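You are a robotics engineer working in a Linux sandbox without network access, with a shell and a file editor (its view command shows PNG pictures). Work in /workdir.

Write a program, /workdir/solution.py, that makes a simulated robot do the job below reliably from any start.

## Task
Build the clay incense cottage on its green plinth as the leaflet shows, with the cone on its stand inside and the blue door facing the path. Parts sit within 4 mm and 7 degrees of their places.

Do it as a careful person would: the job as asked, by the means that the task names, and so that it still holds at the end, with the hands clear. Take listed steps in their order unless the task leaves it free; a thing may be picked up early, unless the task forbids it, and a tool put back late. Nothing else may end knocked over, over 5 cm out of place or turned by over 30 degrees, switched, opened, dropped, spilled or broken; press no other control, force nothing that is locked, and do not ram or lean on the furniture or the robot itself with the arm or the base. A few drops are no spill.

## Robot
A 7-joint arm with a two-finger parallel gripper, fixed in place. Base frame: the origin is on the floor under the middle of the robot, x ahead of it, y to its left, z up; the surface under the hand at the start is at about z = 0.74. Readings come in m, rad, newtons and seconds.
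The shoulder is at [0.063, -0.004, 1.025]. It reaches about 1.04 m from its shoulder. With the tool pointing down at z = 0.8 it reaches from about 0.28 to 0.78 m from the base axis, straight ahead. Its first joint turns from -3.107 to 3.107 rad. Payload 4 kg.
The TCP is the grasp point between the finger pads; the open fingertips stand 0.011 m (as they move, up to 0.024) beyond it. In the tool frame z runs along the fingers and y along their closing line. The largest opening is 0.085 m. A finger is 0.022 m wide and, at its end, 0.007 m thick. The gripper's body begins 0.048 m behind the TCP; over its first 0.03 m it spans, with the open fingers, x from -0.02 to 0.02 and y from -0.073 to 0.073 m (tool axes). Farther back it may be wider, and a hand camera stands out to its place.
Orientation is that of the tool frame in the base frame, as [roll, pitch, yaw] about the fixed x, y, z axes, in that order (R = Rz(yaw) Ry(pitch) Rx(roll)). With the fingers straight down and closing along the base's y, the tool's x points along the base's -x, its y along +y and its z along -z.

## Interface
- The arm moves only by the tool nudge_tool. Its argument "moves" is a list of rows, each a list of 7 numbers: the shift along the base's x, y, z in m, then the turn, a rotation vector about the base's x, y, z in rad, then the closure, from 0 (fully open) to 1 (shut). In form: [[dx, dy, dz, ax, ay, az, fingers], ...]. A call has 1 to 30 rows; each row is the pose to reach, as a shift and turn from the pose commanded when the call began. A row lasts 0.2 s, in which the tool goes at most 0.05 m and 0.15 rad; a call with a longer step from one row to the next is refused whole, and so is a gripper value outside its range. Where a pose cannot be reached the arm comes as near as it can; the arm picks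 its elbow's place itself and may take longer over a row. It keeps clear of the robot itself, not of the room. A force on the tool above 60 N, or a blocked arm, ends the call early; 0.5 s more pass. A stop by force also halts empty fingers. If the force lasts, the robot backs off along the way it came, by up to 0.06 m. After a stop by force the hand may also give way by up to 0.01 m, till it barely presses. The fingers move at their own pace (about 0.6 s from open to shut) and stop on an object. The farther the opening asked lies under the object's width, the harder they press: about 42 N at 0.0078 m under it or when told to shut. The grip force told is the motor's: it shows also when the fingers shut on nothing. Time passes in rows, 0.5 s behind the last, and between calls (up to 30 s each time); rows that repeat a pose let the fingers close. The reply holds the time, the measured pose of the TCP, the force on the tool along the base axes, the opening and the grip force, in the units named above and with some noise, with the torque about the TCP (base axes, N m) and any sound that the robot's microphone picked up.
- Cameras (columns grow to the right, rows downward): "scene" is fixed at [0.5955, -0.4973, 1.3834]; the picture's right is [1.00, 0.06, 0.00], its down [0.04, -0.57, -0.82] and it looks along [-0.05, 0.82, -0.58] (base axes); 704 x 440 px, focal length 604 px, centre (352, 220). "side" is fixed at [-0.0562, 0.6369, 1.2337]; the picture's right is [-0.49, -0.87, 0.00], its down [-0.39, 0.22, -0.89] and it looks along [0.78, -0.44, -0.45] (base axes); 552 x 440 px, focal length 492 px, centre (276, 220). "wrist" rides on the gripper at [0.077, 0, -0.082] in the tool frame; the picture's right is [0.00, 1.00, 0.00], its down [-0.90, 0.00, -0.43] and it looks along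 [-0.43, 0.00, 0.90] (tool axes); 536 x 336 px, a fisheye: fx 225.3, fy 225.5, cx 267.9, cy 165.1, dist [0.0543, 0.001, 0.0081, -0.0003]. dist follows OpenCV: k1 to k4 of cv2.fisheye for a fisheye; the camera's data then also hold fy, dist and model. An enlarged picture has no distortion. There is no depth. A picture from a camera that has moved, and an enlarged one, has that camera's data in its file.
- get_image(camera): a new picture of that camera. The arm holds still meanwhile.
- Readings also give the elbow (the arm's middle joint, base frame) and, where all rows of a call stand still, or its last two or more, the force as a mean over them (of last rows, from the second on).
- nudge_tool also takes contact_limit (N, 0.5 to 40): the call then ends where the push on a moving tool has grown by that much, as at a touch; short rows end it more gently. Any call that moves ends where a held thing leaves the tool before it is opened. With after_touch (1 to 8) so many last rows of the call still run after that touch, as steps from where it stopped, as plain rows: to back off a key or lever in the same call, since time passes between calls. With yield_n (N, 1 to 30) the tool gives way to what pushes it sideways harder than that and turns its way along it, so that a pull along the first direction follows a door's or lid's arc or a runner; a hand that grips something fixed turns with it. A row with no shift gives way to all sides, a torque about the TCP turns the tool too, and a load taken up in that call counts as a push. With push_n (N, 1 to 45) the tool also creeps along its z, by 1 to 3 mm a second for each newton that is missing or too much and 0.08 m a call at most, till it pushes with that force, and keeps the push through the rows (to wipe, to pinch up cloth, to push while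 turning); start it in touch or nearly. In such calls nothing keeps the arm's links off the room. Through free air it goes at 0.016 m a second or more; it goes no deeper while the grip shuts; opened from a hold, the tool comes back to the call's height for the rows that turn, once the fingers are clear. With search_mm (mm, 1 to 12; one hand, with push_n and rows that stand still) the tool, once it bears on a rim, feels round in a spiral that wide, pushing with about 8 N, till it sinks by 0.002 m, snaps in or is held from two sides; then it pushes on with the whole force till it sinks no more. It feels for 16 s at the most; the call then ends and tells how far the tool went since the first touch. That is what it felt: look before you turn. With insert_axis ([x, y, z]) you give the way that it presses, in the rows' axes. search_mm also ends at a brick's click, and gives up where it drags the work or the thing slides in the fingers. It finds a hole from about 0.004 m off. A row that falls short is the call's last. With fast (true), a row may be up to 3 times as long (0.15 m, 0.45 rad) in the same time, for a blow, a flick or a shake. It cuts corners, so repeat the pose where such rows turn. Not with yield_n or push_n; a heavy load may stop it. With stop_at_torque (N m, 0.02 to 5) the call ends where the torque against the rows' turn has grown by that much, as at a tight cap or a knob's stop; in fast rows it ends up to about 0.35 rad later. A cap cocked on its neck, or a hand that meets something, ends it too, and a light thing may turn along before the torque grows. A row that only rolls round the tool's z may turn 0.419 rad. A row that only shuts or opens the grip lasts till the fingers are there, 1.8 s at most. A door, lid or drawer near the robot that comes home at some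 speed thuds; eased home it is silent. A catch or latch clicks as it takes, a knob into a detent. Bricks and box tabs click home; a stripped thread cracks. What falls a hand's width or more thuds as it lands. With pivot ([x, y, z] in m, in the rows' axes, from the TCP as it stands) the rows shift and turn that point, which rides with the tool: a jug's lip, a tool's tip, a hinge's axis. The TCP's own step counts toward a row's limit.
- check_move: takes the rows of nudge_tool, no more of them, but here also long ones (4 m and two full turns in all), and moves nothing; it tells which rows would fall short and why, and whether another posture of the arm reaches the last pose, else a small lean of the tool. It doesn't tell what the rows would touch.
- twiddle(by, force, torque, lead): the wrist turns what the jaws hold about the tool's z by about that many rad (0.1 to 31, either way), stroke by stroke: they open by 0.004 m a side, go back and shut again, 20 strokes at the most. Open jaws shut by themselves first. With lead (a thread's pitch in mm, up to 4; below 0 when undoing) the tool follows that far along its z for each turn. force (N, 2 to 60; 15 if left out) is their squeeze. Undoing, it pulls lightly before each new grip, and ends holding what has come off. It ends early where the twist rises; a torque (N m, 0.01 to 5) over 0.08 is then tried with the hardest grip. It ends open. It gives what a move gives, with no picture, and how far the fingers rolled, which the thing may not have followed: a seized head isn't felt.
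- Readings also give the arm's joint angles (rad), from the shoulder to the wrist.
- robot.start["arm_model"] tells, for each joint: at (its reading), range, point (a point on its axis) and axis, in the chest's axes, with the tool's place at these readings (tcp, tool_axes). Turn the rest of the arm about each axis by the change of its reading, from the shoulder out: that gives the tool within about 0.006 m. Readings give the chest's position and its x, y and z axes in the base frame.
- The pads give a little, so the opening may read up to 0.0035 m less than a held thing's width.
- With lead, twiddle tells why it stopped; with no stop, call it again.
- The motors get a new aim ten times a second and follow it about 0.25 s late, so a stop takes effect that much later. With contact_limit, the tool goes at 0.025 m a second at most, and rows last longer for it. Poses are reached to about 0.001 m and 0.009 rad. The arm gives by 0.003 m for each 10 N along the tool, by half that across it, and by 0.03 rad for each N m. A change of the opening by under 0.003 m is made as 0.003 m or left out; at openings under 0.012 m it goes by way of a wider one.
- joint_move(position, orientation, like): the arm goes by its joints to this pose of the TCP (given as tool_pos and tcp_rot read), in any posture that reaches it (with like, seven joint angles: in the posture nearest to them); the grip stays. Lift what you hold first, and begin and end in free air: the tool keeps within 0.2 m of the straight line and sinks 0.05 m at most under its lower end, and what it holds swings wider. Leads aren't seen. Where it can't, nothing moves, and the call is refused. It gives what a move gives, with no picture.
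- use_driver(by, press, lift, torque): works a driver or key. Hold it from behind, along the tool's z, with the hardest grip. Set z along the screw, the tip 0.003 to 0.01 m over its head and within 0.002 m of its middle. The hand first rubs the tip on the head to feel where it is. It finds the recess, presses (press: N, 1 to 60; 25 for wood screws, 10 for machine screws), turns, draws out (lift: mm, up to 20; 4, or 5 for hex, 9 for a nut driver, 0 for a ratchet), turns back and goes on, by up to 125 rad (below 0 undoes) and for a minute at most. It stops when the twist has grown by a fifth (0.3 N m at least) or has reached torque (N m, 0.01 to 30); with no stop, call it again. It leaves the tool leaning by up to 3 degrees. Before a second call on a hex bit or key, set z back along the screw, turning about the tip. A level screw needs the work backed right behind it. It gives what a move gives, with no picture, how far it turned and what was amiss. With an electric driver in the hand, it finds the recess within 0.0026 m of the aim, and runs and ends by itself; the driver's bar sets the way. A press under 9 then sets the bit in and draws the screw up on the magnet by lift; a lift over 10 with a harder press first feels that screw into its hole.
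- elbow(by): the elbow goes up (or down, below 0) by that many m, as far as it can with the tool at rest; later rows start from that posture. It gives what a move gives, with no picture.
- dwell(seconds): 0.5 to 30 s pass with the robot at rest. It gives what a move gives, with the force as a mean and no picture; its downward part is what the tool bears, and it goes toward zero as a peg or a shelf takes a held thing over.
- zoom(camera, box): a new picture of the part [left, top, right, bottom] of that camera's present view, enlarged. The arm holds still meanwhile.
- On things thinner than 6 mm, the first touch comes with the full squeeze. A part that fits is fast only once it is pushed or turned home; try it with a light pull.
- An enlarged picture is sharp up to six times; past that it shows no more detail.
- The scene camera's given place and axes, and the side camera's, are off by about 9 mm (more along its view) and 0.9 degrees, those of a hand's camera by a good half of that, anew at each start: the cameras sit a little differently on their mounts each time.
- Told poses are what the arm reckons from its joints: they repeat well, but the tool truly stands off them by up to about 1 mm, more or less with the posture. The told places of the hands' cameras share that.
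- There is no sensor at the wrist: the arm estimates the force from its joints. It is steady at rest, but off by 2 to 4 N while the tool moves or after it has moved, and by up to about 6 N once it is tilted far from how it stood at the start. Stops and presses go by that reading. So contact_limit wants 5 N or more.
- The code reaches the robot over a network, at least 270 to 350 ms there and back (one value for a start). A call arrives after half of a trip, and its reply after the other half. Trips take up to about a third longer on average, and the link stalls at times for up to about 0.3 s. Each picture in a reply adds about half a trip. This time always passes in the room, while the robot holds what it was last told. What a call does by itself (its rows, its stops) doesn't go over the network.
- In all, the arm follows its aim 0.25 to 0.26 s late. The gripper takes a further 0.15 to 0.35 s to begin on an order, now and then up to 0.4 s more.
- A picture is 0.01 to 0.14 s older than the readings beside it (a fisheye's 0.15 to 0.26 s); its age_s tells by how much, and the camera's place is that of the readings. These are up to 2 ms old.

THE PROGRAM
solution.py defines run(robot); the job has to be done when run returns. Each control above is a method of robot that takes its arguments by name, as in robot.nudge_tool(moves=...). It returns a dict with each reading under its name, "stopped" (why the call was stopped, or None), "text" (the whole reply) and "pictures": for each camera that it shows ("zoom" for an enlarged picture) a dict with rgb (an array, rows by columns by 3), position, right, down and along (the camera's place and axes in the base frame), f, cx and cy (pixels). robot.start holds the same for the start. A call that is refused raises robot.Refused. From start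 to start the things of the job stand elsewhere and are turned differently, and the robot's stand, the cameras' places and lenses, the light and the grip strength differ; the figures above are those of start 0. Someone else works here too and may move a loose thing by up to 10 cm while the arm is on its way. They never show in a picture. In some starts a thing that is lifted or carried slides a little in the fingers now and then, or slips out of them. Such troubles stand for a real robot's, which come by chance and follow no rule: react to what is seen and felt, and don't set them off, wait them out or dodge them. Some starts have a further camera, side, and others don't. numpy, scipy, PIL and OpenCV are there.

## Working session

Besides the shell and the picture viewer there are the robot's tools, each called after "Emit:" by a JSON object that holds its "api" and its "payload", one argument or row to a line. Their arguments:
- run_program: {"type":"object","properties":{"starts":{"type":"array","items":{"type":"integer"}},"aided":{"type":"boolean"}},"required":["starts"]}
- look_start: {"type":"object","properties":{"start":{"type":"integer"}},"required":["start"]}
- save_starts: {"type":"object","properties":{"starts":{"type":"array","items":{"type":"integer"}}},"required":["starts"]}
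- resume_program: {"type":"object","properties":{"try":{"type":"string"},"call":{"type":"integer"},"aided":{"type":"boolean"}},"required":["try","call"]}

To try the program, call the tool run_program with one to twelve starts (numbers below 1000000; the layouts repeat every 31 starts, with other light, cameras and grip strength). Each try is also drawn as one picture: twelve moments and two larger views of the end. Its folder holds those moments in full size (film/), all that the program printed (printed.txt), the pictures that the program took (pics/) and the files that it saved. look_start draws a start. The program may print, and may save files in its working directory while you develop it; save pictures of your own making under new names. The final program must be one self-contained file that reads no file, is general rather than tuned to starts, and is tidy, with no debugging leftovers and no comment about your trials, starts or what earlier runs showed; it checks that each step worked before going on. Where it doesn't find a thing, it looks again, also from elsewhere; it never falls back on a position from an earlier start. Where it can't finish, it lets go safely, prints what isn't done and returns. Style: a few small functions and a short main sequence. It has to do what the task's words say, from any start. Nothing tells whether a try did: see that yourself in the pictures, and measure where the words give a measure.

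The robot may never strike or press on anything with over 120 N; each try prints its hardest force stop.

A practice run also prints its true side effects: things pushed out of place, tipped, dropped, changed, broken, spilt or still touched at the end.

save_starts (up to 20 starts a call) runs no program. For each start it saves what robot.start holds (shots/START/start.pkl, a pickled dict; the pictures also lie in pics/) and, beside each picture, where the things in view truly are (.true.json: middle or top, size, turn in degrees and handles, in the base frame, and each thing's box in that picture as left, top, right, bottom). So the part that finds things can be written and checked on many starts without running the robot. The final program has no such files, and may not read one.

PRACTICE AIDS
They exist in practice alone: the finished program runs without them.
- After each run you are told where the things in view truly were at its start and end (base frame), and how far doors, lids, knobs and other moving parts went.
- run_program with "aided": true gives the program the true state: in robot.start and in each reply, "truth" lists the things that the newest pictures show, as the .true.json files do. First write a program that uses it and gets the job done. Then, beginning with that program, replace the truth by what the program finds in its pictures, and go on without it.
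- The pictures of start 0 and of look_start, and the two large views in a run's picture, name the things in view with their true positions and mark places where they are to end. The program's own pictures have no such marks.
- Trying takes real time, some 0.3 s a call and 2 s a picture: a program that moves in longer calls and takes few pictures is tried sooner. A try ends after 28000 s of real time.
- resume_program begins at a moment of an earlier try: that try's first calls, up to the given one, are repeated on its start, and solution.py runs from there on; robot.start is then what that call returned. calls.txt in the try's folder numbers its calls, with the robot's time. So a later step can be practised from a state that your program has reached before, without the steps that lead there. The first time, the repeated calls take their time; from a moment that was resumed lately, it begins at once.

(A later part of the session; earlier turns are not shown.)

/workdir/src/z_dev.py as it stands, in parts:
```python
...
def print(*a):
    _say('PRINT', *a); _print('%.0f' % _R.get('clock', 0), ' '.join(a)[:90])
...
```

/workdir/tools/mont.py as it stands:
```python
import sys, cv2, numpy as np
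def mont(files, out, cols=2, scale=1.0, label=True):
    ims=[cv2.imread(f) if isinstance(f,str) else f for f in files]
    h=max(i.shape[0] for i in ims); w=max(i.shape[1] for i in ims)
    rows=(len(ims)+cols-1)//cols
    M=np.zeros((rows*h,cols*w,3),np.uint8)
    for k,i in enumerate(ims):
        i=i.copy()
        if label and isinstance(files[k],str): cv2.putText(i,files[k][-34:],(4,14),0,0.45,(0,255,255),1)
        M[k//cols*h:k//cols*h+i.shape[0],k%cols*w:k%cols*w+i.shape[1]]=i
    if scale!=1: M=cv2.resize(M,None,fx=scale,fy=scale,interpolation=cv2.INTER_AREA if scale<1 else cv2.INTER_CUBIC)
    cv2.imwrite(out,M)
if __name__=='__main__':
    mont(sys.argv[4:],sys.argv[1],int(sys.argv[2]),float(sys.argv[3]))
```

```bash
cd /workdir && cat src/g_build.py src/z_dev.py
```

```text
# ---------------------------------------------------------------- finding the parts

def survey(eye, turn=0.0):
    """Views of all of the table within reach, from well over the leaflet."""
    shoulder, views = eye.arm.shoulder, []
    for reach, bearings in ((0.40, (80, 45, 10, -25)), (0.64, (-35, -10, 15, 40, 65)), (0.84, (55, 35, 15, -5, -25))):
        for bearing in np.radians(bearings) + turn:
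            spot = [shoulder[0] + reach * np.cos(bearing), shoulder[1] + reach * np.sin(bearing), eye.arm.bench.table]
            views.append(eye.look(np.array(spot), 0.25, height=0.44))
    return views


def take_stock(eye, bench, attempt):
    """Finds the leaflet, the plinth and the parts, and learns the camera's errors on the way."""
    eye.arm.square_up()
    views = survey(eye, 0.1 * attempt)
    eye.learn_wood(views)
    bench.leaflet, bench.loose = find_leaflet(views), []
    bench.update(views)
    plinths = bench.like(PLINTH)
    if not plinths or not bench.leaflet:
        raise Trouble("the plinth or the leaflet is not to be seen")
    bench.plinth = eye.calibrate(plinths[0])
    bench.table = bench.plinth.place[2, 3] + PLINTH.shape.points[:, 2].min()
    bench.leaflet, bench.loose = find_leaflet(views) or bench.leaflet, []
    bench.update(views)


def look_round(eye, point):
    return eye.look(np.r_[point[:2], eye.arm.bench.table], 0.2, height=0.34)


def look_at(eye, thing, yaw=None, margin=8 * MM, **where):
    return eye.look(apply(thing.place, thing.looks.middle), thing.looks.radius + margin, yaw, **where)


def measured(view, thing, freedom=FLAT, shape=None, least=0.55):
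    """The thing where its edges are in the view, or None if too few of them are there."""
    place, share = fit([view], shape or thing.looks, thing.place, freedom)
    return Thing(thing.kind, place, share) if share > least else None


def best(things):
    return max(filter(None, things), key=lambda thing: thing.match, default=None)


def readings(view, guess, kind, floor):
    """The ways in which a part of this kind could rest on the floor to look like what is at the guess."""
    return [thing for thing in find_things(view, [kind], floor, kind.shape.colour) if thing.is_like(guess)]


def seen_all_round(eye, view, guess, kind):
    """The part, which may have fallen or rest on something, as two more looks from the sides show it; or None."""
    starts = [thing for rise in (0, 0.015, 0.03) for thing in readings(view, guess, kind, eye.arm.bench.table + rise)]
    if not starts:
        return None
    views = [view] + [look_at(eye, starts[0], margin=30 * MM, aside=aside) for aside in (0.08, -0.08)]
    part = best(Thing(kind, *fit(views, kind.shape, start.place, FREE, (10, 6, 4, 2, 1, 0.8))) for start in starts)
    return part if part.match > 0.5 else None


def inspect(eye, guess, kind):
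    """The part of this kind that a close look finds at the guess, or None."""
    view = look_at(eye, guess, margin=25 * MM)
    part = best(measured(view, thing) for thing in readings(view, guess, kind, eye.arm.bench.table))
    if not part or part.match < 0.85:
        part = best([part, seen_all_round(eye, view, guess, kind)])
    if part and kind is POST and part.place[:2, 2] @ part.middle[:2] > 0.1:
        part.place = part.place @ pose(2 * kind.shape.middle, (0, np.pi, 0))  # either end of a post can be its foot
    if part and kind.mark:
        yaw = eye.arm.bearing(part.middle)
        yaw += wrap(np.arctan2(part.place[1, 0], part.place[0, 0]) - yaw, np.pi)
        view = eye.look(part.middle, 0.05, yaw, 0.18, aside=0.09) if part.stands else view
        if view.shows(kind.mark.colour, apply(part.place, kind.mark.points)).mean() < 0.3:
            return None
    return part


def loose_parts(eye, bench, kind):
    """Yields the loose parts of a kind, each freshly seen; when none is left, it looks all over the table again."""
    for far_and_wide in (False, True):
        if far_and_wide:
            bench.update(survey(eye, 0.15 * eye.swing))
        spots, bench.lost, tried = bench.lost + [known.middle for known in bench.like(kind)], [], []
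        for spot in spots:
            bench.update([look_round(eye, spot)])
            for guess in bench.like(kind, spot):
                if not any(map(guess.is_like, tried)):
                    tried.append(guess)
                    yield from filter(None, [inspect(eye, guess, kind)])


# ---------------------------------------------------------------- handling the parts

PECKS = sorted(product(np.arange(-5, 6) * 0.8 * MM, repeat=2), key=lambda p: np.hypot(p[0] / 1.9, p[1]))[:35]


def pick_up(eye, arm, part, plan):
    """Grips the part, after a last look from over it and one from just above the grip."""
    arm.asked_opening = plan.grip.width + PLAY
    part = measured(look_at(eye, part, split(part.place @ plan.tool)[1]), part)
    if not part:
        raise Trouble("it has been moved")
    tool = part.place @ plan.tool
    arm.travel(arm.in_reach(lifted(tool, HOVER)))
    arm.settle(arm.in_reach(lifted(tool, HOVER)))
    seen = measured(eye.shoot(part.middle, part.kind.shape.radius + 10 * MM), part, FLAT, part.kind.shape, 0.3)
    if not seen or norm(seen.middle - part.middle) > 3 * MM:
        raise Trouble("it has been moved")
    if arm.follow([arm.in_reach(tool)], 4 * MM, contact_limit=8) and arm.now[2, 3] > tool[2, 3] + 3 * MM:
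        raise Trouble("something is in the fingers' way")
    arm.set_opening(0.0)
    if not -5 * MM < arm.opening - plan.grip.width < 3 * MM or arm.opening < 2.5 * MM:
        arm.let_go()
        raise Trouble("the fingers did not close on it")
    place = inverse(plan.tool)
    place[[0, 2], 3] = (inverse(arm.now) @ part.place)[[0, 2], 3]
    arm.held, arm.source = Thing(part.kind, place), part
    arm.bench.loose = [thing for thing in arm.bench.loose if not thing.is_like(part)]
    arm.bench.cleared += [part.middle] * (not part.kind.mark)


def lower(arm, place, rim):
    """Lowers the held part onto a place, slowest at the height of its rim, and gives the height at which it bears."""
    def height():
        return (arm.now @ arm.held.place)[2, 3] - place[2, 3]

    def descend(force):
        heights = np.arange(height() - MM, -11 * MM, -1.5 * MM)
        heights = heights[(np.minimum(abs(heights - rim), abs(heights)) < 4 * MM) | (np.arange(len(heights)) % 3 == 2)]
        arm.follow([arm.holding(place, h) for h in heights], contact_limit=force)

    if not arm.follow([arm.holding(place, rim + 6 * MM)], 4 * MM, contact_limit=6):
        arm.settle(arm.holding(place, rim + 6 * MM))
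        descend(6)
    if 3 * MM < height() < rim - 2.5 * MM:
        descend(10)
    return height()


def insert(arm, seat, grip):
    """Stands the held part in its seat, feeling round for the way in."""
    sink, slide = arm.held.kind.sink - grip.drop, 0.0
    arm.travel(arm.holding(seat, sink + SLIDE))
    foot = upright(*seat[:3, 3], split(arm.aim)[1])
    for x, y in PECKS:
        swing = -x / grip.tip if slide else 0.0  # a part that has slid may hang askew from the fingertips
        spot = foot @ pose((x, y, 0), (0, swing, 0)) @ inverse(foot) @ seat
        arm.follow([arm.holding(spot, sink + SLIDE)])
        height = lower(arm, spot, sink + slide)
        if height < min(sink / 2, SLIDE):
            return
        arm.follow([arm.holding(spot, sink + SLIDE)], 10 * MM)
        if sink < SLIDE and abs(height - sink) > 2.5 * MM:
            raise Trouble("it has slid in the fingers")
        if not slide and height > sink + 4 * MM:
            slide = height - sink
    raise Trouble("it does not go into its seat")


def put_back(arm):
    """Sets the held part down where it was taken from."""
    arm.travel(arm.holding(arm.source.place, 15 * MM + SLIDE))
    lower(arm, arm.source.place, 0.0)
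    arm.let_go()
    arm.bench.loose.append(arm.source)


def withdraw(arm):
    """Sets down what the hand still holds and takes the hand up, clear of everything."""
    with suppress(Trouble):
        if arm.held:
            put_back(arm)
    with suppress(Trouble):
        if arm.held:
            arm.follow([lifted(arm.aim, arm.bench.table - arm.aim[2, 3])], 4 * MM, contact_limit=6)
            arm.let_go()
        arm.follow([arm.in_reach(lifted(arm.aim, max(arm.bench.table + 0.33 - arm.aim[2, 3], 0)))])


# ---------------------------------------------------------------- the cottage

def leaflet_steps():
    """Each part where it belongs, in the plinth's axes, with the things that its seat is found by."""
    def at(kind, x, y, z, yaw=0.0):
        return Thing(kind, upright(x * MM, y * MM, z * MM, yaw))

    holes = [at(Kind("hole", Shape("hole", rim), []), 0, 0, 0) for rim in HOLES.pieces]
    stand, roof, posts = at(STAND, 0, 0, -12), at(ROOF, 0, 0, 60), [at(POST, x, y, -12) for x, y in SOCKETS]
    return [(stand, holes[4:]), (at(CONE, 0, 0, 7), [stand]), *((post, [hole]) for post, hole in zip(posts, holes)),
            (at(ROUND_WALL, 0, 34, 0), posts[1::2]), (at(SQUARE_WALL, -42, 0, 0, np.pi / 2), posts[:2]),
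            (at(SQUARE_WALL, 42, 0, 0, np.pi / 2), posts[2:]), (at(DOOR_WALL, 0, -34, 0), posts[::2]),
            (roof, posts[::3]), (at(CHIMNEY, 0, 0, 130), [roof])]


def find_plinth(eye, bench):
    """Looks whether the plinth has been moved, and where to."""
    view = look_round(eye, bench.plinth.middle)
    if not measured(view, bench.plinth):
        for guess in distinct(find_things(view, [PLINTH], bench.table)):
            bench.plinth = measured(look_at(eye, guess), guess) or bench.plinth
    bench.update([view])


def offset_of(eye, thing, yaw, most):
    """How far a thing on the plinth stands from where it is thought to be; it is trouble if that is too far."""
    for turn in (0.0, -np.copysign(0.7, eye.arm.roll)):
        seen = measured(look_at(eye, thing, yaw + turn), thing, slack(20, 20, yaw=5))
        if seen and norm(seen.middle - thing.middle) < most:
            return seen.middle - thing.middle
    eye.arm.bench.lost = [thing.middle]
    raise Trouble(f"the {thing.kind.name} is not in its place")


def lay_handier(eye, arm, part):
    """Lays a fallen part down again on a clear spot, with its foot pointing away from the robot."""
    bench, shape = arm.bench, part.kind.shape
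    others = [thing for thing in bench.obstacles() if not thing.is_like(part)]
    level = lifted(part.kind.rests[-1][0], bench.table)
    places = [upright(x, y, 0, arm.bearing((x, y)) - np.pi / 2 + turn) @ level
              for x, y, _ in [part.middle] + bench.cleared for turn in (0, 0.6, -0.6)]
    plan = plan_grip(arm, part, [place for place in places if clearance(apply(place, shape.points), others) > 25 * MM])
    if plan:
        pick_up(eye, arm, part, plan)
        arm.source = Thing(part.kind, plan.seat)
        put_back(arm)
        raise Trouble("it had to be laid down another way")


def fetch(eye, arm, bench, target):
    """Takes up a part for this place, and gives the plan by which it is held."""
    seats = [bench.plinth.place @ target.place @ upright(0, 0, 0, turn) for turn in angles(target.kind.turns)]
    for part in loose_parts(eye, bench, target.kind):
        plan = plan_grip(arm, part, seats)
        if plan:
            pick_up(eye, arm, part, plan)
            return plan
        if abs(part.place[2, 2]) < 0.7:
            lay_handier(eye, arm, part)
    raise Trouble("none is to be seen where the hand can take it")


def build_in(eye, arm, bench, target, guides, attempt):
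    """Fetches a part, puts it in its seat and checks that it stands there."""
    eye.swing = 0.3 * attempt * (-1) ** attempt
    if arm.held:
        put_back(arm)
    if attempt:
        arm.square_up()
        find_plinth(eye, bench)
    plan = fetch(eye, arm, bench, target)
    yaw = split(plan.seat @ plan.tool)[1]
    shift = pose(np.mean([offset_of(eye, bench.on_plinth(guide), yaw, 8 * MM) for guide in guides], 0))
    insert(arm, lifted(shift @ plan.seat, plan.grip.drop), plan.grip)
    arm.let_go()
    bench.plinth.place = shift @ bench.plinth.place
    bench.loose.append(bench.on_plinth(target))
    offset_of(eye, bench.loose[-1], yaw, 3 * MM)
    bench.loose.pop()
    bench.built.append(target)


def persist(robot, what, step, times):
    """Repeats a step till it works."""
    for attempt in range(times):
        try:
            return step(attempt)
        except (Trouble, robot.Refused) as trouble:
            print(f"{what}: {trouble}")
    raise Trouble(f"{what} failed {times} times")


def run(robot):
    bench = Bench()
    arm = Arm(robot, bench)
    eye = Eye(robot, arm)
    steps = leaflet_steps()
    try:
        persist(robot, "looking over the table", partial(take_stock, eye, bench), 3)
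        for target, guides in steps:
            persist(robot, target.kind.name, partial(build_in, eye, arm, bench, target, guides), 6)
        print("The cottage is built.")
    except Trouble as trouble:
        print(f"Stopped, as {trouble}. Not built in:", ", ".join(t.kind.name for t, _ in steps[len(bench.built):]))
    withdraw(arm)


# ==== dev wrapper
import pickle, time, traceback, builtins
np.set_printoptions(precision=3, suppress=True, linewidth=200)
_LOG, _TXT, _R = [], [], {}
def _say(*a):
    _TXT.append('%6.1f ' % _R.get('clock', 0) + ' '.join(str(x) for x in a))
_print = builtins.print
def print(*a):
    _say('PRINT', *a); _print('%.0f' % _R.get('clock', 0), ' '.join(a)[:90])
def _truth(kind, point):
    c = [t for t in _R.get('truth') or [] if kind.name in t['name']]
    return min(c, key=lambda t: norm(np.array(t['centre']) - point), default=None)
def _desc(t):
    if t is None: return 'None'
    tr = _truth(t.kind, t.middle)
    return '%s %s y%.0f %sq%.2f' % (t.kind.name, t.middle, np.degrees(np.arctan2(t.place[1, 0], t.place[0, 0])), '' if t.place[2, 2] > .999 else 'TILT%.0f ' % np.degrees(np.arccos(t.place[2, 2])), t.match) + (
        ' err %s y%s t%s' % (((t.middle - tr['centre']) * 1000).round(0), tr.get('yaw'), tr.get('tilt')) if tr else '')
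def _wrap(name, after):
    f = globals()[name]
    def g(*a, **k):
        r = f(*a, **k); after(r, *a, **k); return r
    globals()[name] = g
_shoot = Eye.shoot
def _shoot2(self, target, radius):
    v = _shoot(self, target, radius); fr = traceback.extract_stack()
    tag = '/'.join(f.name for f in fr[-6:-1] if f.name not in ('look', 'look_at', 'g', '<lambda>', 'persist', '<listcomp>', 'run', 'build_in'))
    _LOG.append(dict(tag=tag, jpg=cv2.imencode('.png' if _PNG else '.jpg', _R['rgb'], [] if _PNG else [1, 97])[1], told=v.told, f=v.f, centre=v.centre, target=target, radius=radius, mount=self.mount, wood=self.wood,
                     tool=self.arm.now, truth=_R.get('truth'), clock=_R['clock'], call=_R['n'], held=self.arm.held and (self.arm.held.kind.name, self.arm.held.place), fits=[]))
    v.n = len(_LOG) - 1
    return v
_PNG = False
Eye.shoot = _shoot2
_fit = fit
def fit(views, shape, place, *a, **k):
    r = _fit(views, shape, place, *a, **k)
    for view in views: _LOG[view.n]['fits'].append(dict(colour=shape.colour, pieces=shape.pieces, start=place, end=r[0], share=r[1]))
    return r
_wrap('seen_all_round', lambda r, eye, view, *a: _say('   #%d all round' % view.n, _desc(r)))
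_wrap('measured', lambda r, view, thing, *a, **k: _say('   #%d' % view.n, _LOG[view.n]['tag'], _desc(r) if r else 'FAILED %s q%.2f' % (thing.kind.name, _LOG[view.n]['fits'][-1]['share']), 'd', ((r.middle - thing.middle) * 1000).round(1) if r else ''))
_wrap('inspect', lambda r, eye, guess, kind: _say(' inspect', _desc(guess), '->', bool(r)))
_wrap('plan_grip', lambda r, arm, part, seats: _say(' plan', r and 'tilt %.2f twists %.1f %.1f drop %s' % (np.arccos(min(1, -(part.place @ r.tool)[2, 2])), arm.twist(part.place @ r.tool), arm.twist(r.seat @ r.tool), r.grip.drop)))
def _ts(r, eye, bench, attempt):
    _say('stock: table %.4f' % bench.table, 'mount', eye.mount[:3, 3], 'wood', eye.wood, 'leaflet', bench.leaflet.place[:2, 3], '%.2f' % bench.leaflet.match)
    T = _R['truth']; _R['truth'] = _R['start']
    for t in bench.loose: _say('     ', _desc(t))
    _R['truth'] = T
_wrap('take_stock', _ts)
_lower = lower
def lower(arm, place, rim):
    h = _lower(arm, place, rim); _R['np'][-1] += 1
    _say('   peck', ((arm.now @ arm.held.place - place)[:3, 3] * 1000).round(1), 'rim %.0f open %.1f' % (rim * 1000, arm.opening * 1000), _R['force'], 'call', _R['n']); return h
_build = build_in
def build_in(eye, arm, bench, target, guides, attempt):
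    _R.setdefault('np', []).append(0)
    _say('==', target.kind.name, 'call', _R['n']); return _build(eye, arm, bench, target, guides, attempt)
_DROPS = 4
_travel = Arm.travel
def _travel2(self, goal):
    k = self.held and self.held.kind
    if not k or _R.get('src') is self.source or len(self.bench.built) not in _R['drops']: return _travel(self, goal)
    _R['src'] = self.source; _R['drops'].remove(len(self.bench.built)); rng = _R['rng']
    up = rng.uniform(.015, .11); side = np.r_[(goal[:2, 3] - self.aim[:2, 3]) / norm(goal[:2, 3] - self.aim[:2, 3]) * rng.uniform(0, .08) * (up > .085), 0]
    self.follow([self.in_reach(lifted(self.aim, up))]); self.follow([self.in_reach(pose(side) @ self.aim @ pose(turn=(rng.normal(0, .05), rng.normal(0, .08), 0)))])
    self.held = None; self.set_opening(self.opening + .005); self.robot.dwell(seconds=1.0); self.set_opening(0.0)
    self.bench.lost = [self.now[:3, 3]]
    raise Trouble('DROPPED from %.0f, %.0f aside' % (up * 1000, norm(side) * 1000))
Arm.travel = _travel2
class _Robot:
    def __init__(self, robot):
        self.r, self.start, self.Refused = robot, robot.start, robot.Refused
        rng = np.random.default_rng(int(abs(robot.start['tool_pos'][1]) * 1e4)); _R.update(rng=rng, drops=set(rng.choice(12, _DROPS, False).tolist()))
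        _R.update(n=0, clock=0, truth=robot.start.get('truth'), start=robot.start.get('truth'), last={})
    def __getattr__(self, name):
        def call(**k):
            t0 = time.time(); r = getattr(self.r, name)(**k); _R['t' + name] = _R.get('t' + name, 0) + time.time() - t0; _R['n'] += 1; _R['clock'] = r.get('clock', _R['clock'])
            if name == 'zoom':
                _R['rgb'] = r['pictures']['zoom']['rgb']; _R['truth'] = r.get('truth')
            else:
                touch = 'as much as was asked' in str(r['stopped'])
                if r['stopped'] and not touch or 'reach' in r['text'] or 'sound' in r or 'hear' in r['text']:
                    _say('   !!', _R['n'], r['stopped'], r['text'][-150:].replace('\n', ' '), np.round(r['joint angles'], 1), np.round(r['tool_pos'], 3), r['opening'], np.round(r['wrist_force'], 0))
                _R['force'] = np.round(r['wrist_force'], 0); _R['q'] = r['joint angles']
            return r
        return call
_run = run
def run(robot):
    t0 = time.time()
    try: _run(_Robot(robot))
    except Exception:
        _say(traceback.format_exc()); _print(traceback.format_exc()[-600:])
    finally:
        _print('pecks', ' '.join(map(str, _R.get('np', []))), 'pics', len(_LOG), 'real %.0f' % (time.time() - t0))
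        pickle.dump(_LOG, open('log.pkl', 'wb')); open('log.txt', 'w').write('\n'.join(_TXT) + '\n')
```

```bash
cd /workdir && ls runs | tail -10; for s in 43 45 50; do echo "=== $s"; grep -n -E "PRINT|==" runs/018_start$s/log.txt | cut -c1-150; done
```

```text
017_start38
017_start42
018_start43
018_start44
018_start45
018_start46
018_start47
018_start48
018_start49
018_start50
=== 43
17: 104.9 == stand call 57
24: 155.3 PRINT stand: DROPPED from 26, 0 aside
25: 155.3 == stand call 76
37: 263.1 PRINT stand: none is to be seen where the hand can take it
38: 263.1 == stand call 136
51: 369.9 PRINT stand: none is to be seen where the hand can take it
52: 369.9 == stand call 196
65: 476.7 PRINT stand: none is to be seen where the hand can take it
66: 476.7 == stand call 256
78: 585.1 PRINT stand: none is to be seen where the hand can take it
79: 585.1 == stand call 313
91: 689.2 PRINT stand: none is to be seen where the hand can take it
92: 689.2 PRINT Stopped, as stand failed 6 times. Not built in: stand, cone, post, post, post, post, round window wall, square window wall, square win
=== 45
15: 102.8 == stand call 57
23: 154.7 PRINT stand: DROPPED from 101, 47 aside
24: 154.7 == stand call 79
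36: 211.8 == cone call 114
42: 241.8 PRINT cone: DROPPED from 40, 0 aside
43: 241.8 == cone call 133
53: 292.1 PRINT cone: it had to be laid down another way
54: 292.1 == cone call 158
62: 330.0 PRINT cone: the fingers did not close on it
63: 330.0 == cone call 178
70: 423.9 PRINT cone: none is to be seen where the hand can take it
71: 423.9 == cone call 232
84: 524.8 PRINT cone: none is to be seen where the hand can take it
85: 524.8 == cone call 292
97: 630.9 PRINT cone: none is to be seen where the hand can take it
98: 630.9 PRINT Stopped, as cone failed 6 times. Not built in: cone, post, post, post, post, round window wall, square window wall, square window wall
=== 50
16: 109.2 == stand call 58
26: 171.7 == cone call 84
32: 203.0 PRINT cone: DROPPED from 83, 0 aside
33: 203.0 == cone call 103
42: 240.4 PRINT cone: the fingers did not close on it
43: 240.4 == cone call 124
51: 277.9 PRINT cone: the fingers did not close on it
52: 277.9 == cone call 145
65: 386.0 PRINT cone: none is to be seen where the hand can take it
66: 386.0 == cone call 206
78: 487.6 PRINT cone: none is to be seen where the hand can take it
79: 487.6 == cone call 263
91: 600.2 PRINT cone: none is to be seen where the hand can take it
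92: 600.2 PRINT Stopped, as cone failed 6 times. Not built in: cone, post, post, post, post, round window wall, square window wall, square window wall
```

```bash
cd /workdir && cat tools/show.py tools/load.py tools/t5.py tools/ed.py
```

```text
"""show.py RUN:N[:colour] ... -> tmp/m.png"""
import sys; sys.path.insert(0,'tools')
from load import *
from mont import mont
import functools
m=src()
@functools.cache
def log(run): 
    import glob; return pickle.load(open(glob.glob(f'runs/{run}/log.pkl' if '_' in run else f'runs/*_start{run}/log.pkl')[0] if '_' in run else sorted(glob.glob(f'runs/*_start{run}/log.pkl'))[-1],'rb'))
def view(e,L=None):
    e['rgb']=cv2.imdecode(e['jpg'],1); z=L[-1] if L else e
    return m.View(picture(e),eye(z['mount'],z['wood']),e['target'],e['radius'])
if __name__=='__main__':
    ims=[]; W=400 if len(sys.argv)>3 else 600
    for spec in sys.argv[1:]:
        r,n,*c=spec.split(':'); L=log(r); e=L[int(n)]; v=view(e,L); im=e['rgb'][...,::-1].copy()
        if c and c[0]!='-': im=cv2.cvtColor(np.uint8(np.clip(v.score(c[0])*127+128,0,255)),cv2.COLOR_GRAY2BGR)
        for f in e['fits'] if c!=['-'] else []:
            pts,_=m.outline(v,m.Shape(f['colour'],*f['pieces']),f['end'])
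            for p in v.project(m.apply(f['end'],pts)): cv2.circle(im,tuple(np.int32(p.round()).tolist()),1,(0,255,255),-1)
        k=W/max(im.shape[:2]); im=cv2.resize(im,None,fx=k,fy=k,interpolation=cv2.INTER_AREA)
        cv2.putText(im,spec+' '+e['tag'][-22:]+' '+' '.join('%.2f'%f['share'] for f in e['fits']),(4,14),0,.45,(255,255,0),1); ims.append(im)
    mont(ims,'tmp/m.png',min(4,len(ims)),1)
import pickle,sys,numpy as np,cv2,types,time
np.set_printoptions(precision=3,suppress=True,linewidth=200)
ALL=('a_geom','b_shapes','c_see','d_arm','e_eye','f_plan','g_build')
def src(*names):
    m=types.ModuleType('m'); sys.modules['m']=m
    exec(compile(''.join(open(f'/workdir/src/{n}.py').read() for n in names or ALL),'all.py','exec'),m.__dict__); return m
def picture(e):
    t=e['told']; return dict(rgb=e['rgb'],position=t[:3,3],right=t[:3,0],down=t[:3,1],along=t[:3,2],f=e['f'],cx=e['centre'][0]+.5,cy=e['centre'][1]+.5)
def eye(mount=np.eye(4),wood=(.16,-.25,4.9)): return types.SimpleNamespace(mount=mount,wood=np.array(wood))
import sys,json; sys.path.insert(0,'tools')
from load import *
m=src('a_geom','b_shapes','c_see','d_arm','e_eye','f_plan')
MM=.001
def thing(t):
    k=[k for k in m.LOOSE if k.name in t['name']]
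    if not k: return None
    k=k[0]; p=m.upright(*t['centre'][:2],t['foot_top_z'][0],np.radians(t['yaw']))
    if k is m.PLINTH: p=p@m.pose((0,.01,.018))
    return m.Thing(k,p)
def scene(s):
    st=pickle.load(open(f'shots/{s}/start.pkl','rb'))
    T={}
    import glob
    for f in glob.glob(f'shots/{s}/pics/*.true.json'):
        j=json.load(open(f)); j=j if isinstance(j,list) else j.get('things',j)
        for t in j: T[t['name'],tuple(t['centre'])]=t
    b=m.Bench(); th=[x for x in map(thing,T.values()) if x]
    b.plinth=[t for t in th if t.kind is m.PLINTH][0]; b.loose=[t for t in th if t.kind is not m.PLINTH]
    E=eye(); v=m.View(st['pictures']['scene'],E,None,0)
    px=np.rint(v.project(np.array([b.plinth.middle+[x,y,-.01] for x in np.linspace(-.15,.15,15) for y in np.linspace(-.15,.15,15)]))).astype(int).clip(0,v.size-1)
    E.wood=np.median(v.tones[px[:,1],px[:,0]],0)
    v.scores['paper']=np.clip(np.minimum(15*((v.tones-E.wood)[...,1]-.03),15*(-(v.tones-E.wood)[...,0]-.03)),-1,1)
    return st,b,v
def steps():
    S=[(m.STAND,m.upright(0,0,-.012)),(m.CONE,m.upright(0,0,.007))]+[(m.POST,m.upright(x*MM,y*MM,-.012)) for x,y in m.SOCKETS]
    S+=[(m.ROUND_WALL,m.upright(0,.034,0)),(m.SQUARE_WALL,m.upright(-.042,0,0,np.pi/2)),(m.SQUARE_WALL,m.upright(.042,0,0,np.pi/2)),(m.DOOR_WALL,m.upright(0,-.034,0)),(m.ROOF,m.upright(0,0,.06)),(m.CHIMNEY,m.upright(0,0,.13))]
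    return S
if __name__=='__main__':
  for s in map(int,sys.argv[1:]):
    st,b,v=scene(s); arm=m.Arm(types.SimpleNamespace(start=st),b); o=[]; t0=time.time()
    for k,loc in steps():
        c=[t for t in b.loose if t.kind is k]; seat=b.plinth.place@loc
        if c:
            part=c[0]; pl=m.plan_grip(arm,part,[seat@m.upright(0,0,0,a) for a in m.angles(k.turns)])
            if pl is None: o.append(k.name[:3]+':NONE')
            else:
                put=pl.seat@pl.tool; pl.pick=part.place@pl.tool; things=[t for t in b.obstacles() if t is not part]
                gaps=[m.clearance(m.apply(t,m.hand_points(pl.grip.width+m.PLAY)),things)*1000 for t in (pl.pick,put)]
                ov=arm.overreach(m.lifted(put,k.sink+.01))*1000
                o.append('%s:%.1f'%(k.name[:3],np.arccos(-pl.pick[2,2]))+('g%d'%min(gaps) if min(gaps)<9 else '')+('o%d'%ov if ov>0 else '')+('E' if pl.grip.drop else ''))
            b.loose.remove(part)
        else: o.append('?')
        b.built.append(m.Thing(k,loc))
    print(s,'r%.2f'%np.linalg.norm(b.plinth.middle[:2]-arm.shoulder[:2]),' '.join(o),'%.0fs'%(time.time()-t0))
def edit(p,*pairs):
    s=open(p).read()
    for a,b in pairs:
        assert s.count(a)==1,(p,a,s.count(a))
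        s=s.replace(a,b)
    open(p,'w').write(s)
def block(p,start,end,new):
    s=open(p).read(); i=s.index(start); j=s.index(end,i) if end else len(s)
    open(p,'w').write(s[:i]+new+s[j:])
```

```bash
cd /workdir && sed -n 17,45p runs/018_start43/log.txt | cut -c1-220; echo; sed -n 43,70p runs/018_start45/log.txt | cut -c1-220; echo; sed -n 33,65p runs/018_start50/log.txt | cut -c1-220
```

```text
 104.9 == stand call 57
 133.6    #20 loose_parts/inspect stand [0.399 0.163 0.753] y-14 q0.99 err [1. 0. 1.] y-72.0 t0 d [-0.1  0.2  0. ]
 133.6    #20 loose_parts/inspect FAILED stand q0.30 d 
 133.6  inspect stand [0.399 0.163 0.753] y0 q0.92 err [ 1. -0.  1.] y-72.0 t0 -> True
 133.6  plan tilt 0.00 twists 0.1 -0.0 drop 0.0
 139.7    #21 fetch/pick_up stand [0.399 0.163 0.753] y-0 q0.99 err [1. 0. 1.] y-72.0 t0 d [ 0.1 -0.   0. ]
 143.8    #22 fetch/pick_up stand [0.398 0.163 0.753] y2 q0.75 err [0. 0. 1.] y-72.0 t0 d [-0.4  0.1  0. ]
 155.3 PRINT stand: DROPPED from 26, 0 aside
 155.3 == stand call 76
 159.3    #23 find_plinth/look_round plinth [0.471 0.265 0.749] y-135 q0.63 err [-2.  0. -1.] y-135.0 t0 d [-1.3  0.3  0. ]
 170.9    #25 loose_parts/inspect FAILED stand q0.33 d 
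 170.9    #25 loose_parts/inspect stand [0.384 0.203 0.756] y50 TILT90 q0.96 err [-0.  0.  0.] y51.0 t90 d [-0.   0.2  0. ]
 170.9  inspect stand [0.384 0.203 0.756] y-125 TILT90 q0.89 err [-0.  0.  0.] y51.0 t90 -> True
 170.9  plan None
 170.9  plan None
 263.1    #42 loose_parts/inspect FAILED stand q0.33 d 
 263.1    #42 loose_parts/inspect stand [0.383 0.203 0.756] y50 TILT90 q0.96 err [-1.  0.  0.] y51.0 t90 d [0.  0.1 0. ]
 263.1  inspect stand [0.383 0.203 0.756] y51 TILT90 q0.90 err [-1.  0.  0.] y51.0 t90 -> True
 263.1  plan None
 263.1  plan None
 263.1 PRINT stand: none is to be seen where the hand can take it
 263.1 == stand call 136
 269.2    #43 find_plinth/look_round FAILED plinth q0.52 d 
 272.7    #44 find_plinth FAILED plinth q0.53 d 
 285.7    #46 loose_parts/inspect FAILED stand q0.30 d 
 285.7    #46 loose_parts/inspect stand [0.383 0.203 0.756] y50 TILT90 q0.97 err [-1.  0.  0.] y51.0 t90 d [-0.1  0.1  0. ]
 285.7  inspect stand [0.384 0.203 0.756] y-132 TILT90 q0.90 err [-0. -0.  0.] y51.0 t90 -> True
 285.7  plan None
 285.7  plan None

 241.8 == cone call 133
 246.7    #35 find_plinth/look_round plinth [0.643 0.21  0.746] y106 q0.60 err [ 1.  0. -4.] y106.0 t0 d [-0.5  0.5  0. ]
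 257.4    #37 loose_parts/inspect FAILED cone q0.45 d 
 257.4    #37 loose_parts/inspect cone [0.424 0.474 0.745] y102 TILT92 q0.95 err [ 1. -0. -3.] y98.0 t92 d [-0.2  0.1  0. ]
 257.4  inspect cone [0.424 0.474 0.745] y103 TILT92 q0.85 err [ 1.  0. -3.] y98.0 t92 -> True
 257.4  plan None
 257.4  plan tilt 0.40 twists -0.6 2.4 drop 0.0
 261.9    #38 fetch/lay_handier/pick_up cone [0.424 0.474 0.745] y102 TILT92 q0.97 err [ 1. -0. -3.] y98.0 t92 d [ 0.1 -0.1  0. ]
 267.6    #39 fetch/lay_handier/pick_up cone [0.424 0.473 0.745] y101 TILT92 q0.99 err [ 1. -1. -3.] y98.0 t92 d [ 0.4 -1.1  0. ]
 290.6    peck [-0.   0.7  1.7] rim 0 open 13.7 [-2. -1.  1.] call 157
 292.1 PRINT cone: it had to be laid down another way
 292.1 == cone call 158
 301.0    #40 find_plinth/look_round plinth [0.643 0.208 0.746] y106 q0.68 err [ 1. -2. -4.] y106.0 t0 d [-0.3 -1.6  0. ]
 311.7    #42 loose_parts/inspect FAILED cone q0.43 d 
 311.7    #42 loose_parts/inspect cone [0.38  0.461 0.745] y-70 TILT92 q0.95 err [ 1.  0. -3.] y-72.0 t92 d [ 0.3 -0.   0. ]
 311.7  inspect cone [0.38  0.461 0.745] y-73 TILT92 q0.86 err [ 1. -0. -3.] y-72.0 t92 -> True
 311.7  plan tilt 0.90 twists -1.0 1.0 drop 0.0
 317.6    #43 fetch/pick_up cone [0.38  0.461 0.745] y-70 TILT92 q0.96 err [ 1.  0. -3.] y-72.0 t92 d [0.1 0.2 0. ]
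 324.2    #44 fetch/pick_up cone [0.38  0.46  0.745] y-69 TILT92 q0.99 err [ 1. -1. -3.] y-72.0 t92 d [ 0.6 -1.3  0. ]
 330.0 PRINT cone: the fingers did not close on it
 330.0 == cone call 178
 336.1    #45 find_plinth/look_round plinth [0.643 0.21  0.746] y106 q0.58 err [ 1.  0. -4.] y106.0 t0 d [-0.2  0.6  0. ]
 423.9    #62 loose_parts/inspect FAILED cone q0.53 d 
 423.9    #62 loose_parts/inspect cone [0.657 0.563 0.745] y-29 TILT92 q0.98 err [ 1. -0. -3.] y145.0 t92 d [ 0.1 -0.   0. ]
 423.9  inspect cone [0.657 0.563 0.745] y-29 TILT92 q0.86 err [ 1.  0. -3.] y145.0 t92 -> True
 423.9  plan None
 423.9  plan None
 423.9 PRINT cone: none is to be seen where the hand can take it

 203.0 == cone call 103
 208.0    #29 find_plinth/look_round FAILED plinth q0.52 d 
 211.6    #30 find_plinth FAILED plinth q0.53 d 
 222.9    #32 loose_parts/inspect FAILED cone q0.46 d 
 222.9    #32 loose_parts/inspect cone [0.375 0.512 0.747] y-72 TILT92 q0.97 err [ 1. -1. -1.] y-53.0 t92 d [ 0.4 -0.   0. ]
 222.9  inspect cone [0.375 0.512 0.747] y-73 TILT92 q0.85 err [ 1. -1. -1.] y-53.0 t92 -> True
 222.9  plan tilt 0.80 twists -1.1 0.9 drop 0.0
 227.9    #33 fetch/pick_up cone [0.375 0.512 0.747] y-71 TILT92 q0.96 err [ 1. -1. -1.] y-53.0 t92 d [-0.   0.1  0. ]
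 233.2    #34 fetch/pick_up cone [0.375 0.512 0.747] y-71 TILT92 q0.99 err [ 1. -1. -1.] y-53.0 t92 d [-0.2 -0.1  0. ]
 240.4 PRINT cone: the fingers did not close on it
 240.4 == cone call 124
 246.2    #35 find_plinth/look_round plinth [0.585 0.198 0.748] y-16 q0.66 err [-1. -2. -2.] y-16.0 t0 d [-1.2 -0.6  0. ]
 257.4    #37 loose_parts/inspect FAILED cone q0.44 d 
 257.4    #37 loose_parts/inspect cone [0.36  0.568 0.747] y-28 TILT92 q0.95 err [ 1. -0. -1.] y-27.0 t92 d [0.2 0.2 0. ]
 257.4  inspect cone [0.361 0.567 0.747] y-29 TILT92 q0.88 err [ 2. -1. -1.] y-27.0 t92 -> True
 257.4  plan tilt 0.90 twists 0.0 0.7 drop 0.0
 262.5    #38 fetch/pick_up cone [0.36  0.567 0.747] y-28 TILT92 q0.97 err [ 1. -1. -1.] y-27.0 t92 d [ 0.3 -0.1  0. ]
 272.1    #39 fetch/pick_up cone [0.36  0.567 0.747] y-27 TILT92 q0.99 err [ 1. -1. -1.] y-27.0 t92 d [-0.4 -0.2  0. ]
 277.9 PRINT cone: the fingers did not close on it
 277.9 == cone call 145
 285.9    #40 find_plinth/look_round FAILED plinth q0.55 d 
 289.4    #41 find_plinth FAILED plinth q0.53 d 
 300.2    #43 loose_parts/inspect FAILED cone q0.42 d 
 300.2    #43 loose_parts/inspect cone [0.462 0.627 0.747] y-157 TILT92 q0.96 err [ 1. -1. -1.] y20.0 t92 d [ 0.1 -0.2  0. ]
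 300.2  inspect cone [0.462 0.627 0.747] y-154 TILT92 q0.89 err [ 1. -1. -1.] y20.0 t92 -> True
 300.2  plan None
 300.2  plan None
 386.0    #59 loose_parts/inspect FAILED cone q0.40 d 
 386.0    #59 loose_parts/inspect cone [0.462 0.627 0.747] y-157 TILT92 q0.98 err [ 1. -1. -1.] y20.0 t92 d [ 0.2 -0.1  0. ]
 386.0  inspect cone [0.462 0.628 0.747] y-162 TILT92 q0.86 err [ 1. -0. -1.] y20.0 t92 -> True
 386.0  plan None
 386.0  plan None
 386.0 PRINT cone: none is to be seen where the hand can take it
```

```bash
cd /workdir && ls runs/018_start50 | head -20; sed -n 118,126p runs/018_start50/calls.txt | cut -c1-260; sed -n 140,146p runs/018_start50/calls.txt | cut -c1-260; python tools/show.py 50:33 50:34 50:39 45:44
```

```text
calls.txt
film
film.png
log.pkl
log.txt
pics
printed.txt
solution.py
118 228.2 s zoom
119 232.0 s nudge_tool
120 233.2 s nudge_tool
121 233.5 s zoom
122 237.7 s nudge_tool
123 239.1 s nudge_tool
124 240.4 s nudge_tool
125 245.2 s nudge_tool
126 246.2 s nudge_tool
140 270.9 s nudge_tool
141 272.1 s nudge_tool
142 272.4 s zoom
143 275.0 s nudge_tool
144 276.6 s nudge_tool
145 277.9 s nudge_tool
146 284.9 s nudge_tool
```

View /workdir/tmp/m.png

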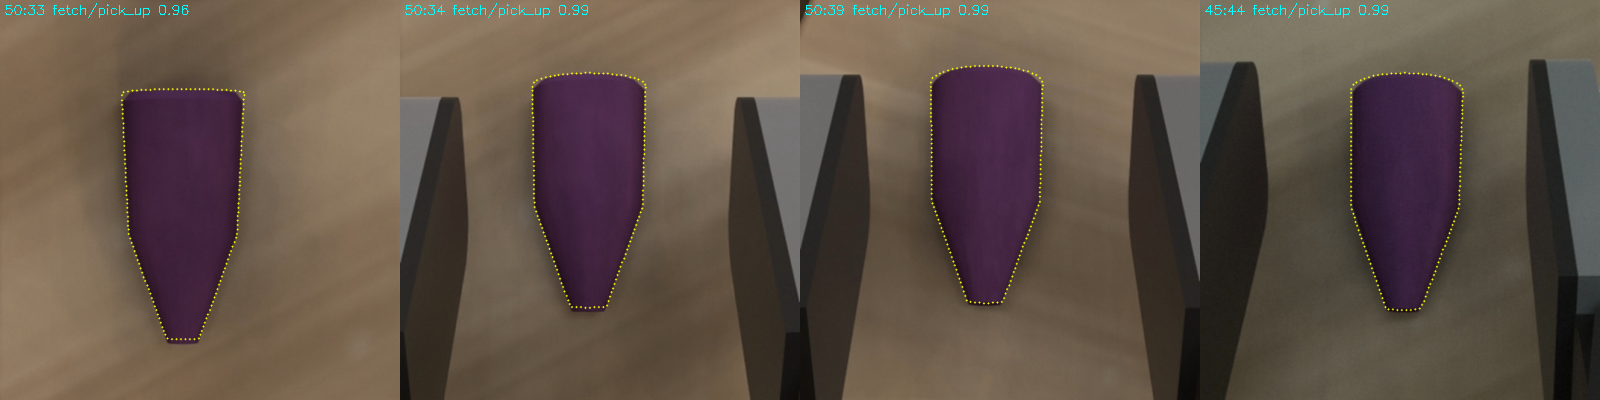

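```bash
cd /workdir && for s in 44 46 47 48 49; do echo "=== $s"; grep -E "PRINT" runs/018_start$s/log.txt | cut -c1-90; done; python - <<'E'
import glob,json,collections
c=collections.Counter()
for f in glob.glob('shots/*/pics/*scene*.true.json'):
    j=json.load(open(f)); j=j if isinstance(j,list) else j.get('things',j)
    for t in j: c[t['name']]+=1
print(c)
E
```

```text
=== 44
 244.4 PRINT post: DROPPED from 27, 0 aside
 320.6 PRINT post: DROPPED from 32, 0 aside
 374.8 PRINT post: it had to be laid down another way
 464.4 PRINT post: it has slid in the fingers
 805.7 PRINT square window wall: DROPPED from 34, 0 aside
 946.3 PRINT square window wall: none is to be seen where the hand can take it
1110.5 PRINT square window wall: none is to be seen where the hand can take it
1270.7 PRINT square window wall: none is to be seen where the hand can take it
1308.3 PRINT square window wall: it has been moved
1355.7 PRINT square window wall: it has been moved
1355.7 PRINT Stopped, as square window wall failed 6 times. Not built in: square window wa
=== 46
 432.9 PRINT round window wall: DROPPED from 42, 0 aside
 534.4 PRINT square window wall: DROPPED from 99, 56 aside
 593.3 PRINT square window wall: something is in the fingers' way
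 805.6 PRINT square window wall: none is to be seen where the hand can take it
1019.8 PRINT square window wall: none is to be seen where the hand can take it
1236.6 PRINT square window wall: none is to be seen where the hand can take it
1291.0 PRINT square window wall: it has been moved
1291.0 PRINT Stopped, as square window wall failed 6 times. Not built in: square window wa
=== 47
 333.8 PRINT post: DROPPED from 57, 0 aside
 468.8 PRINT round window wall: DROPPED from 76, 0 aside
 531.0 PRINT round window wall: it had to be laid down another way
 834.6 PRINT round window wall: none is to be seen where the hand can take it
1139.3 PRINT round window wall: none is to be seen where the hand can take it
1461.9 PRINT round window wall: none is to be seen where the hand can take it
1781.1 PRINT round window wall: none is to be seen where the hand can take it
1781.1 PRINT Stopped, as round window wall failed 6 times. Not built in: round window wall
=== 48
 523.9 PRINT square window wall: DROPPED from 59, 0 aside
 625.7 PRINT square window wall: DROPPED from 62, 0 aside
 823.0 PRINT roof: DROPPED from 97, 55 aside
 897.3 PRINT chimney: it has been moved
 933.5 PRINT chimney: DROPPED from 73, 0 aside
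 982.0 PRINT chimney: it had to be laid down another way
1016.9 PRINT chimney: a pose was out of reach
1060.4 PRINT chimney: a pose was out of reach
1117.4 PRINT chimney: a pose was out of reach
1117.4 PRINT Stopped, as chimney failed 6 times. Not built in: chimney
=== 49
 156.2 PRINT stand: DROPPED from 83, 0 aside
 496.3 PRINT round window wall: DROPPED from 43, 0 aside
 518.0 PRINT round window wall: stopped in row 6: the held thing left the tool; the comman
 759.3 PRINT square window wall: DROPPED from 80, 0 aside
 907.4 PRINT square window wall: none is to be seen where the hand can take it
1061.7 PRINT square window wall: none is to be seen where the hand can take it
1215.1 PRINT square window wall: none is to be seen where the hand can take it
1377.2 PRINT square window wall: none is to be seen where the hand can take it
1552.2 PRINT square window wall: none is to be seen where the hand can take it
1552.2 PRINT Stopped, as square window wall failed 6 times. Not built in: square window wa
Counter({'grooved post': 160, 'square window wall': 80, 'cottage plinth': 40, 'door wall': 40, 'round window wall': 40, 'incense stand': 40, 'incense cone': 40, 'cottage roof': 40, 'cottage chimney': 40, 'slotted drying block': 24, 'hand crank': 11, 'spacer block': 9, 'bearing block': 2, 'cottage leaflet': 2, 'scrap tray': 1, 'feed board': 1})
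```

View /workdir/start0/pics/000_scene.png

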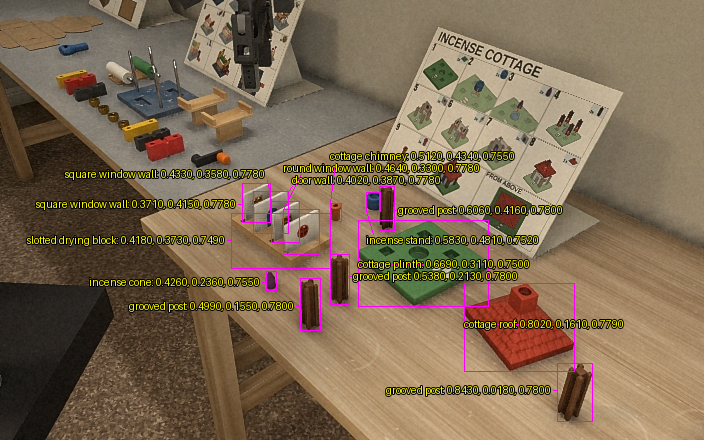

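```bash
cd /workdir && awk '$1>805 && $1<950' runs/018_start44/log.txt | grep -v FAILED | cut -c1-170 | head -24; echo; awk '$1>1270' runs/018_start44/log.txt | grep -v FAILED| cut -c1-170 | head -24; echo;  awk '$1>534 && $1<680' runs/018_start46/log.txt | grep -v FAILED| cut -c1-170 | head -24
```

```text
 805.7 PRINT square window wall: DROPPED from 34, 0 aside
 805.7 == square window wall call 459
 809.7    #102 find_plinth/look_round plinth [0.661 0.091 0.747] y-116 q0.69 err [-1. -0. -3.] y-116.0 t0 d [-1.6 -0.8  0. ]
 821.5    #104 loose_parts/inspect square window wall [0.447 0.197 0.776] y21 q0.95 err [10.  4. -9.] y22.0 t62 d [-0.7 -0.2  0. ]
 826.4  inspect square window wall [0.449 0.198 0.776] y22 q0.78 err [12.  5. -9.] y22.0 t62 -> False
 830.1    #106 loose_parts/inspect square window wall [0.44  0.239 0.776] y23 q0.94 err [ 3. 46. -9.] y22.0 t62 d [-0.9 -0.4  0. ]
 834.8  inspect round window wall [0.447 0.241 0.776] y22 q0.79 err [-256.  169.  -15.] y-116.0 t0 -> False
 920.1    #124 loose_parts/inspect square window wall [0.447 0.197 0.776] y21 q0.95 err [10.  4. -9.] y22.0 t62 d [-0.7 -0.2  0. ]
 925.1  inspect square window wall [0.448 0.197 0.776] y22 q0.77 err [11.  4. -9.] y22.0 t62 -> False
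 928.9    #126 loose_parts/inspect square window wall [0.439 0.239 0.776] y23 q0.94 err [ 2. 46. -9.] y22.0 t62 d [-1.  -0.4  0. ]
 933.7  inspect round window wall [0.448 0.242 0.776] y22 q0.84 err [-255.  170.  -15.] y-116.0 t0 -> False
 941.9    #129 all round None
 941.9  inspect square window wall [0.274 0.439 0.774] y51 TILT26 q0.58 err [-163.  246.  -11.] y22.0 t62 -> False
 946.3 PRINT square window wall: none is to be seen where the hand can take it
 946.3 == square window wall call 546

1270.7 PRINT square window wall: none is to be seen where the hand can take it
1270.7 == square window wall call 735
1279.1    #194 find_plinth/look_round plinth [0.663 0.091 0.747] y-116 q0.81 err [ 1. -0. -3.] y-116.0 t0 d [ 0.  -0.9  0. ]
1292.0    #196 loose_parts/inspect square window wall [0.433 0.191 0.776] y21 q0.89 err [-4. -2. -9.] y22.0 t62 d [-0.4 -0.1  0. ]
1299.3  inspect square window wall [0.448 0.197 0.776] y22 q0.77 err [11.  4. -9.] y22.0 t62 -> True
1299.3  plan tilt 0.00 twists -0.1 -0.5 drop 0.0
1303.3    #198 fetch/pick_up square window wall [0.43  0.19  0.776] y21 q0.83 err [-7. -3. -9.] y22.0 t62 d [-2.5 -0.6  0. ]
1308.3    #199 fetch/pick_up square window wall [0.447 0.197 0.776] y21 q0.82 err [10.  4. -9.] y22.0 t62 d [16.8  6.6  0. ]
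1308.3 PRINT square window wall: it has been moved
1308.3 == square window wall call 754
1314.8    #200 find_plinth/look_round plinth [0.662 0.092 0.747] y-116 q0.74 err [-0.  1. -3.] y-116.0 t0 d [-1.2  0.8  0. ]
1327.6    #202 loose_parts/inspect square window wall [0.433 0.192 0.776] y21 q0.84 err [-4. -1. -9.] y22.0 t62 d [-0.  0.  0.]
1341.4    #202 all round square window wall [0.442 0.195 0.786] y21 TILT11 q0.67 err [5. 2. 1.] y22.0 t62
1347.2  inspect square window wall [0.446 0.197 0.776] y22 q0.75 err [ 9.  4. -9.] y22.0 t62 -> True
1347.2  plan tilt 0.00 twists -0.1 -0.5 drop 0.0
1350.8    #206 fetch/pick_up square window wall [0.431 0.191 0.776] y21 q0.81 err [-6. -2. -9.] y22.0 t62 d [-2.2 -0.7  0. ]
1355.7    #207 fetch/pick_up square window wall [0.447 0.197 0.776] y21 q0.82 err [10.  4. -9.] y22.0 t62 d [16.5  6.3  0. ]
1355.7 PRINT square window wall: it has been moved
1355.7 PRINT Stopped, as square window wall failed 6 times. Not built in: square window wall, door wall, roof, chimney

 534.4 PRINT square window wall: DROPPED from 99, 56 aside
 534.4 == square window wall call 298
 538.7    #74 find_plinth/look_round plinth [0.643 0.241 0.748] y161 q0.68 err [ 0.  1. -2.] y161.0 t0 d [-1.2 -0.8  0. ]
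 563.9    #76 all round square window wall [0.449 0.371 0.777] y47 TILT19 q0.57 err [-1.  3. -1.] y47.0 t13
 563.9  inspect square window wall [0.456 0.365 0.778] y50 q0.70 err [ 6. -3. -0.] y47.0 t13 -> False
 579.3    #79 all round square window wall [0.439 0.381 0.788] y-133 TILT129 q0.77 err [ 4. -2.  5.] y47.0 t43
 579.3  inspect round window wall [0.415 0.403 0.778] y50 q0.73 err [-213.  203.  -13.] y-19.0 t0 -> True
 579.3  plan None
 579.3  plan tilt 0.65 twists -1.9 -0.0 drop 0.028
 585.5    #82 fetch/lay_handier/pick_up square window wall [0.439 0.381 0.788] y-133 TILT129 q0.64 err [ 4. -2.  5.] y47.0 t43 d [0.2 0.6 0. ]
 590.2    #83 fetch/lay_handier/pick_up square window wall [0.439 0.381 0.788] y-133 TILT129 q0.62 err [ 5. -2.  5.] y47.0 t43 d [ 0.4 -0.1  0. ]
 593.3 PRINT square window wall: something is in the fingers' way
 593.3 == square window wall call 329
 600.5    #84 find_plinth/look_round plinth [0.644 0.241 0.748] y161 q0.75 err [ 1.  1. -2.] y161.0 t0 d [-0.6 -0.5  0. ]
 627.2    #86 all round None
 627.2  inspect square window wall [0.454 0.365 0.778] y43 q0.73 err [ 6. -4. -0.] y47.0 t13 -> False
 645.5    #89 all round square window wall [0.437 0.382 0.789] y-133 TILT131 q0.57 err [ 5. -2.  6.] y47.0 t45
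 645.5  inspect square window wall [0.438 0.382 0.776] y44 TILT26 q0.71 err [ 6. -2. -7.] y47.0 t45 -> True
 645.5  plan None
 645.5  plan None
 661.4    #92 all round None
 661.4  inspect round window wall [0.401 0.413 0.776] y51 TILT26 q0.76 err [-227.  213.  -15.] y-19.0 t0 -> False
```

```bash
cd /workdir && python tools/show.py 44:104 44:105 44:202 44:203 46:76 46:79 46:80 46:83
```

```text
(no output)
```

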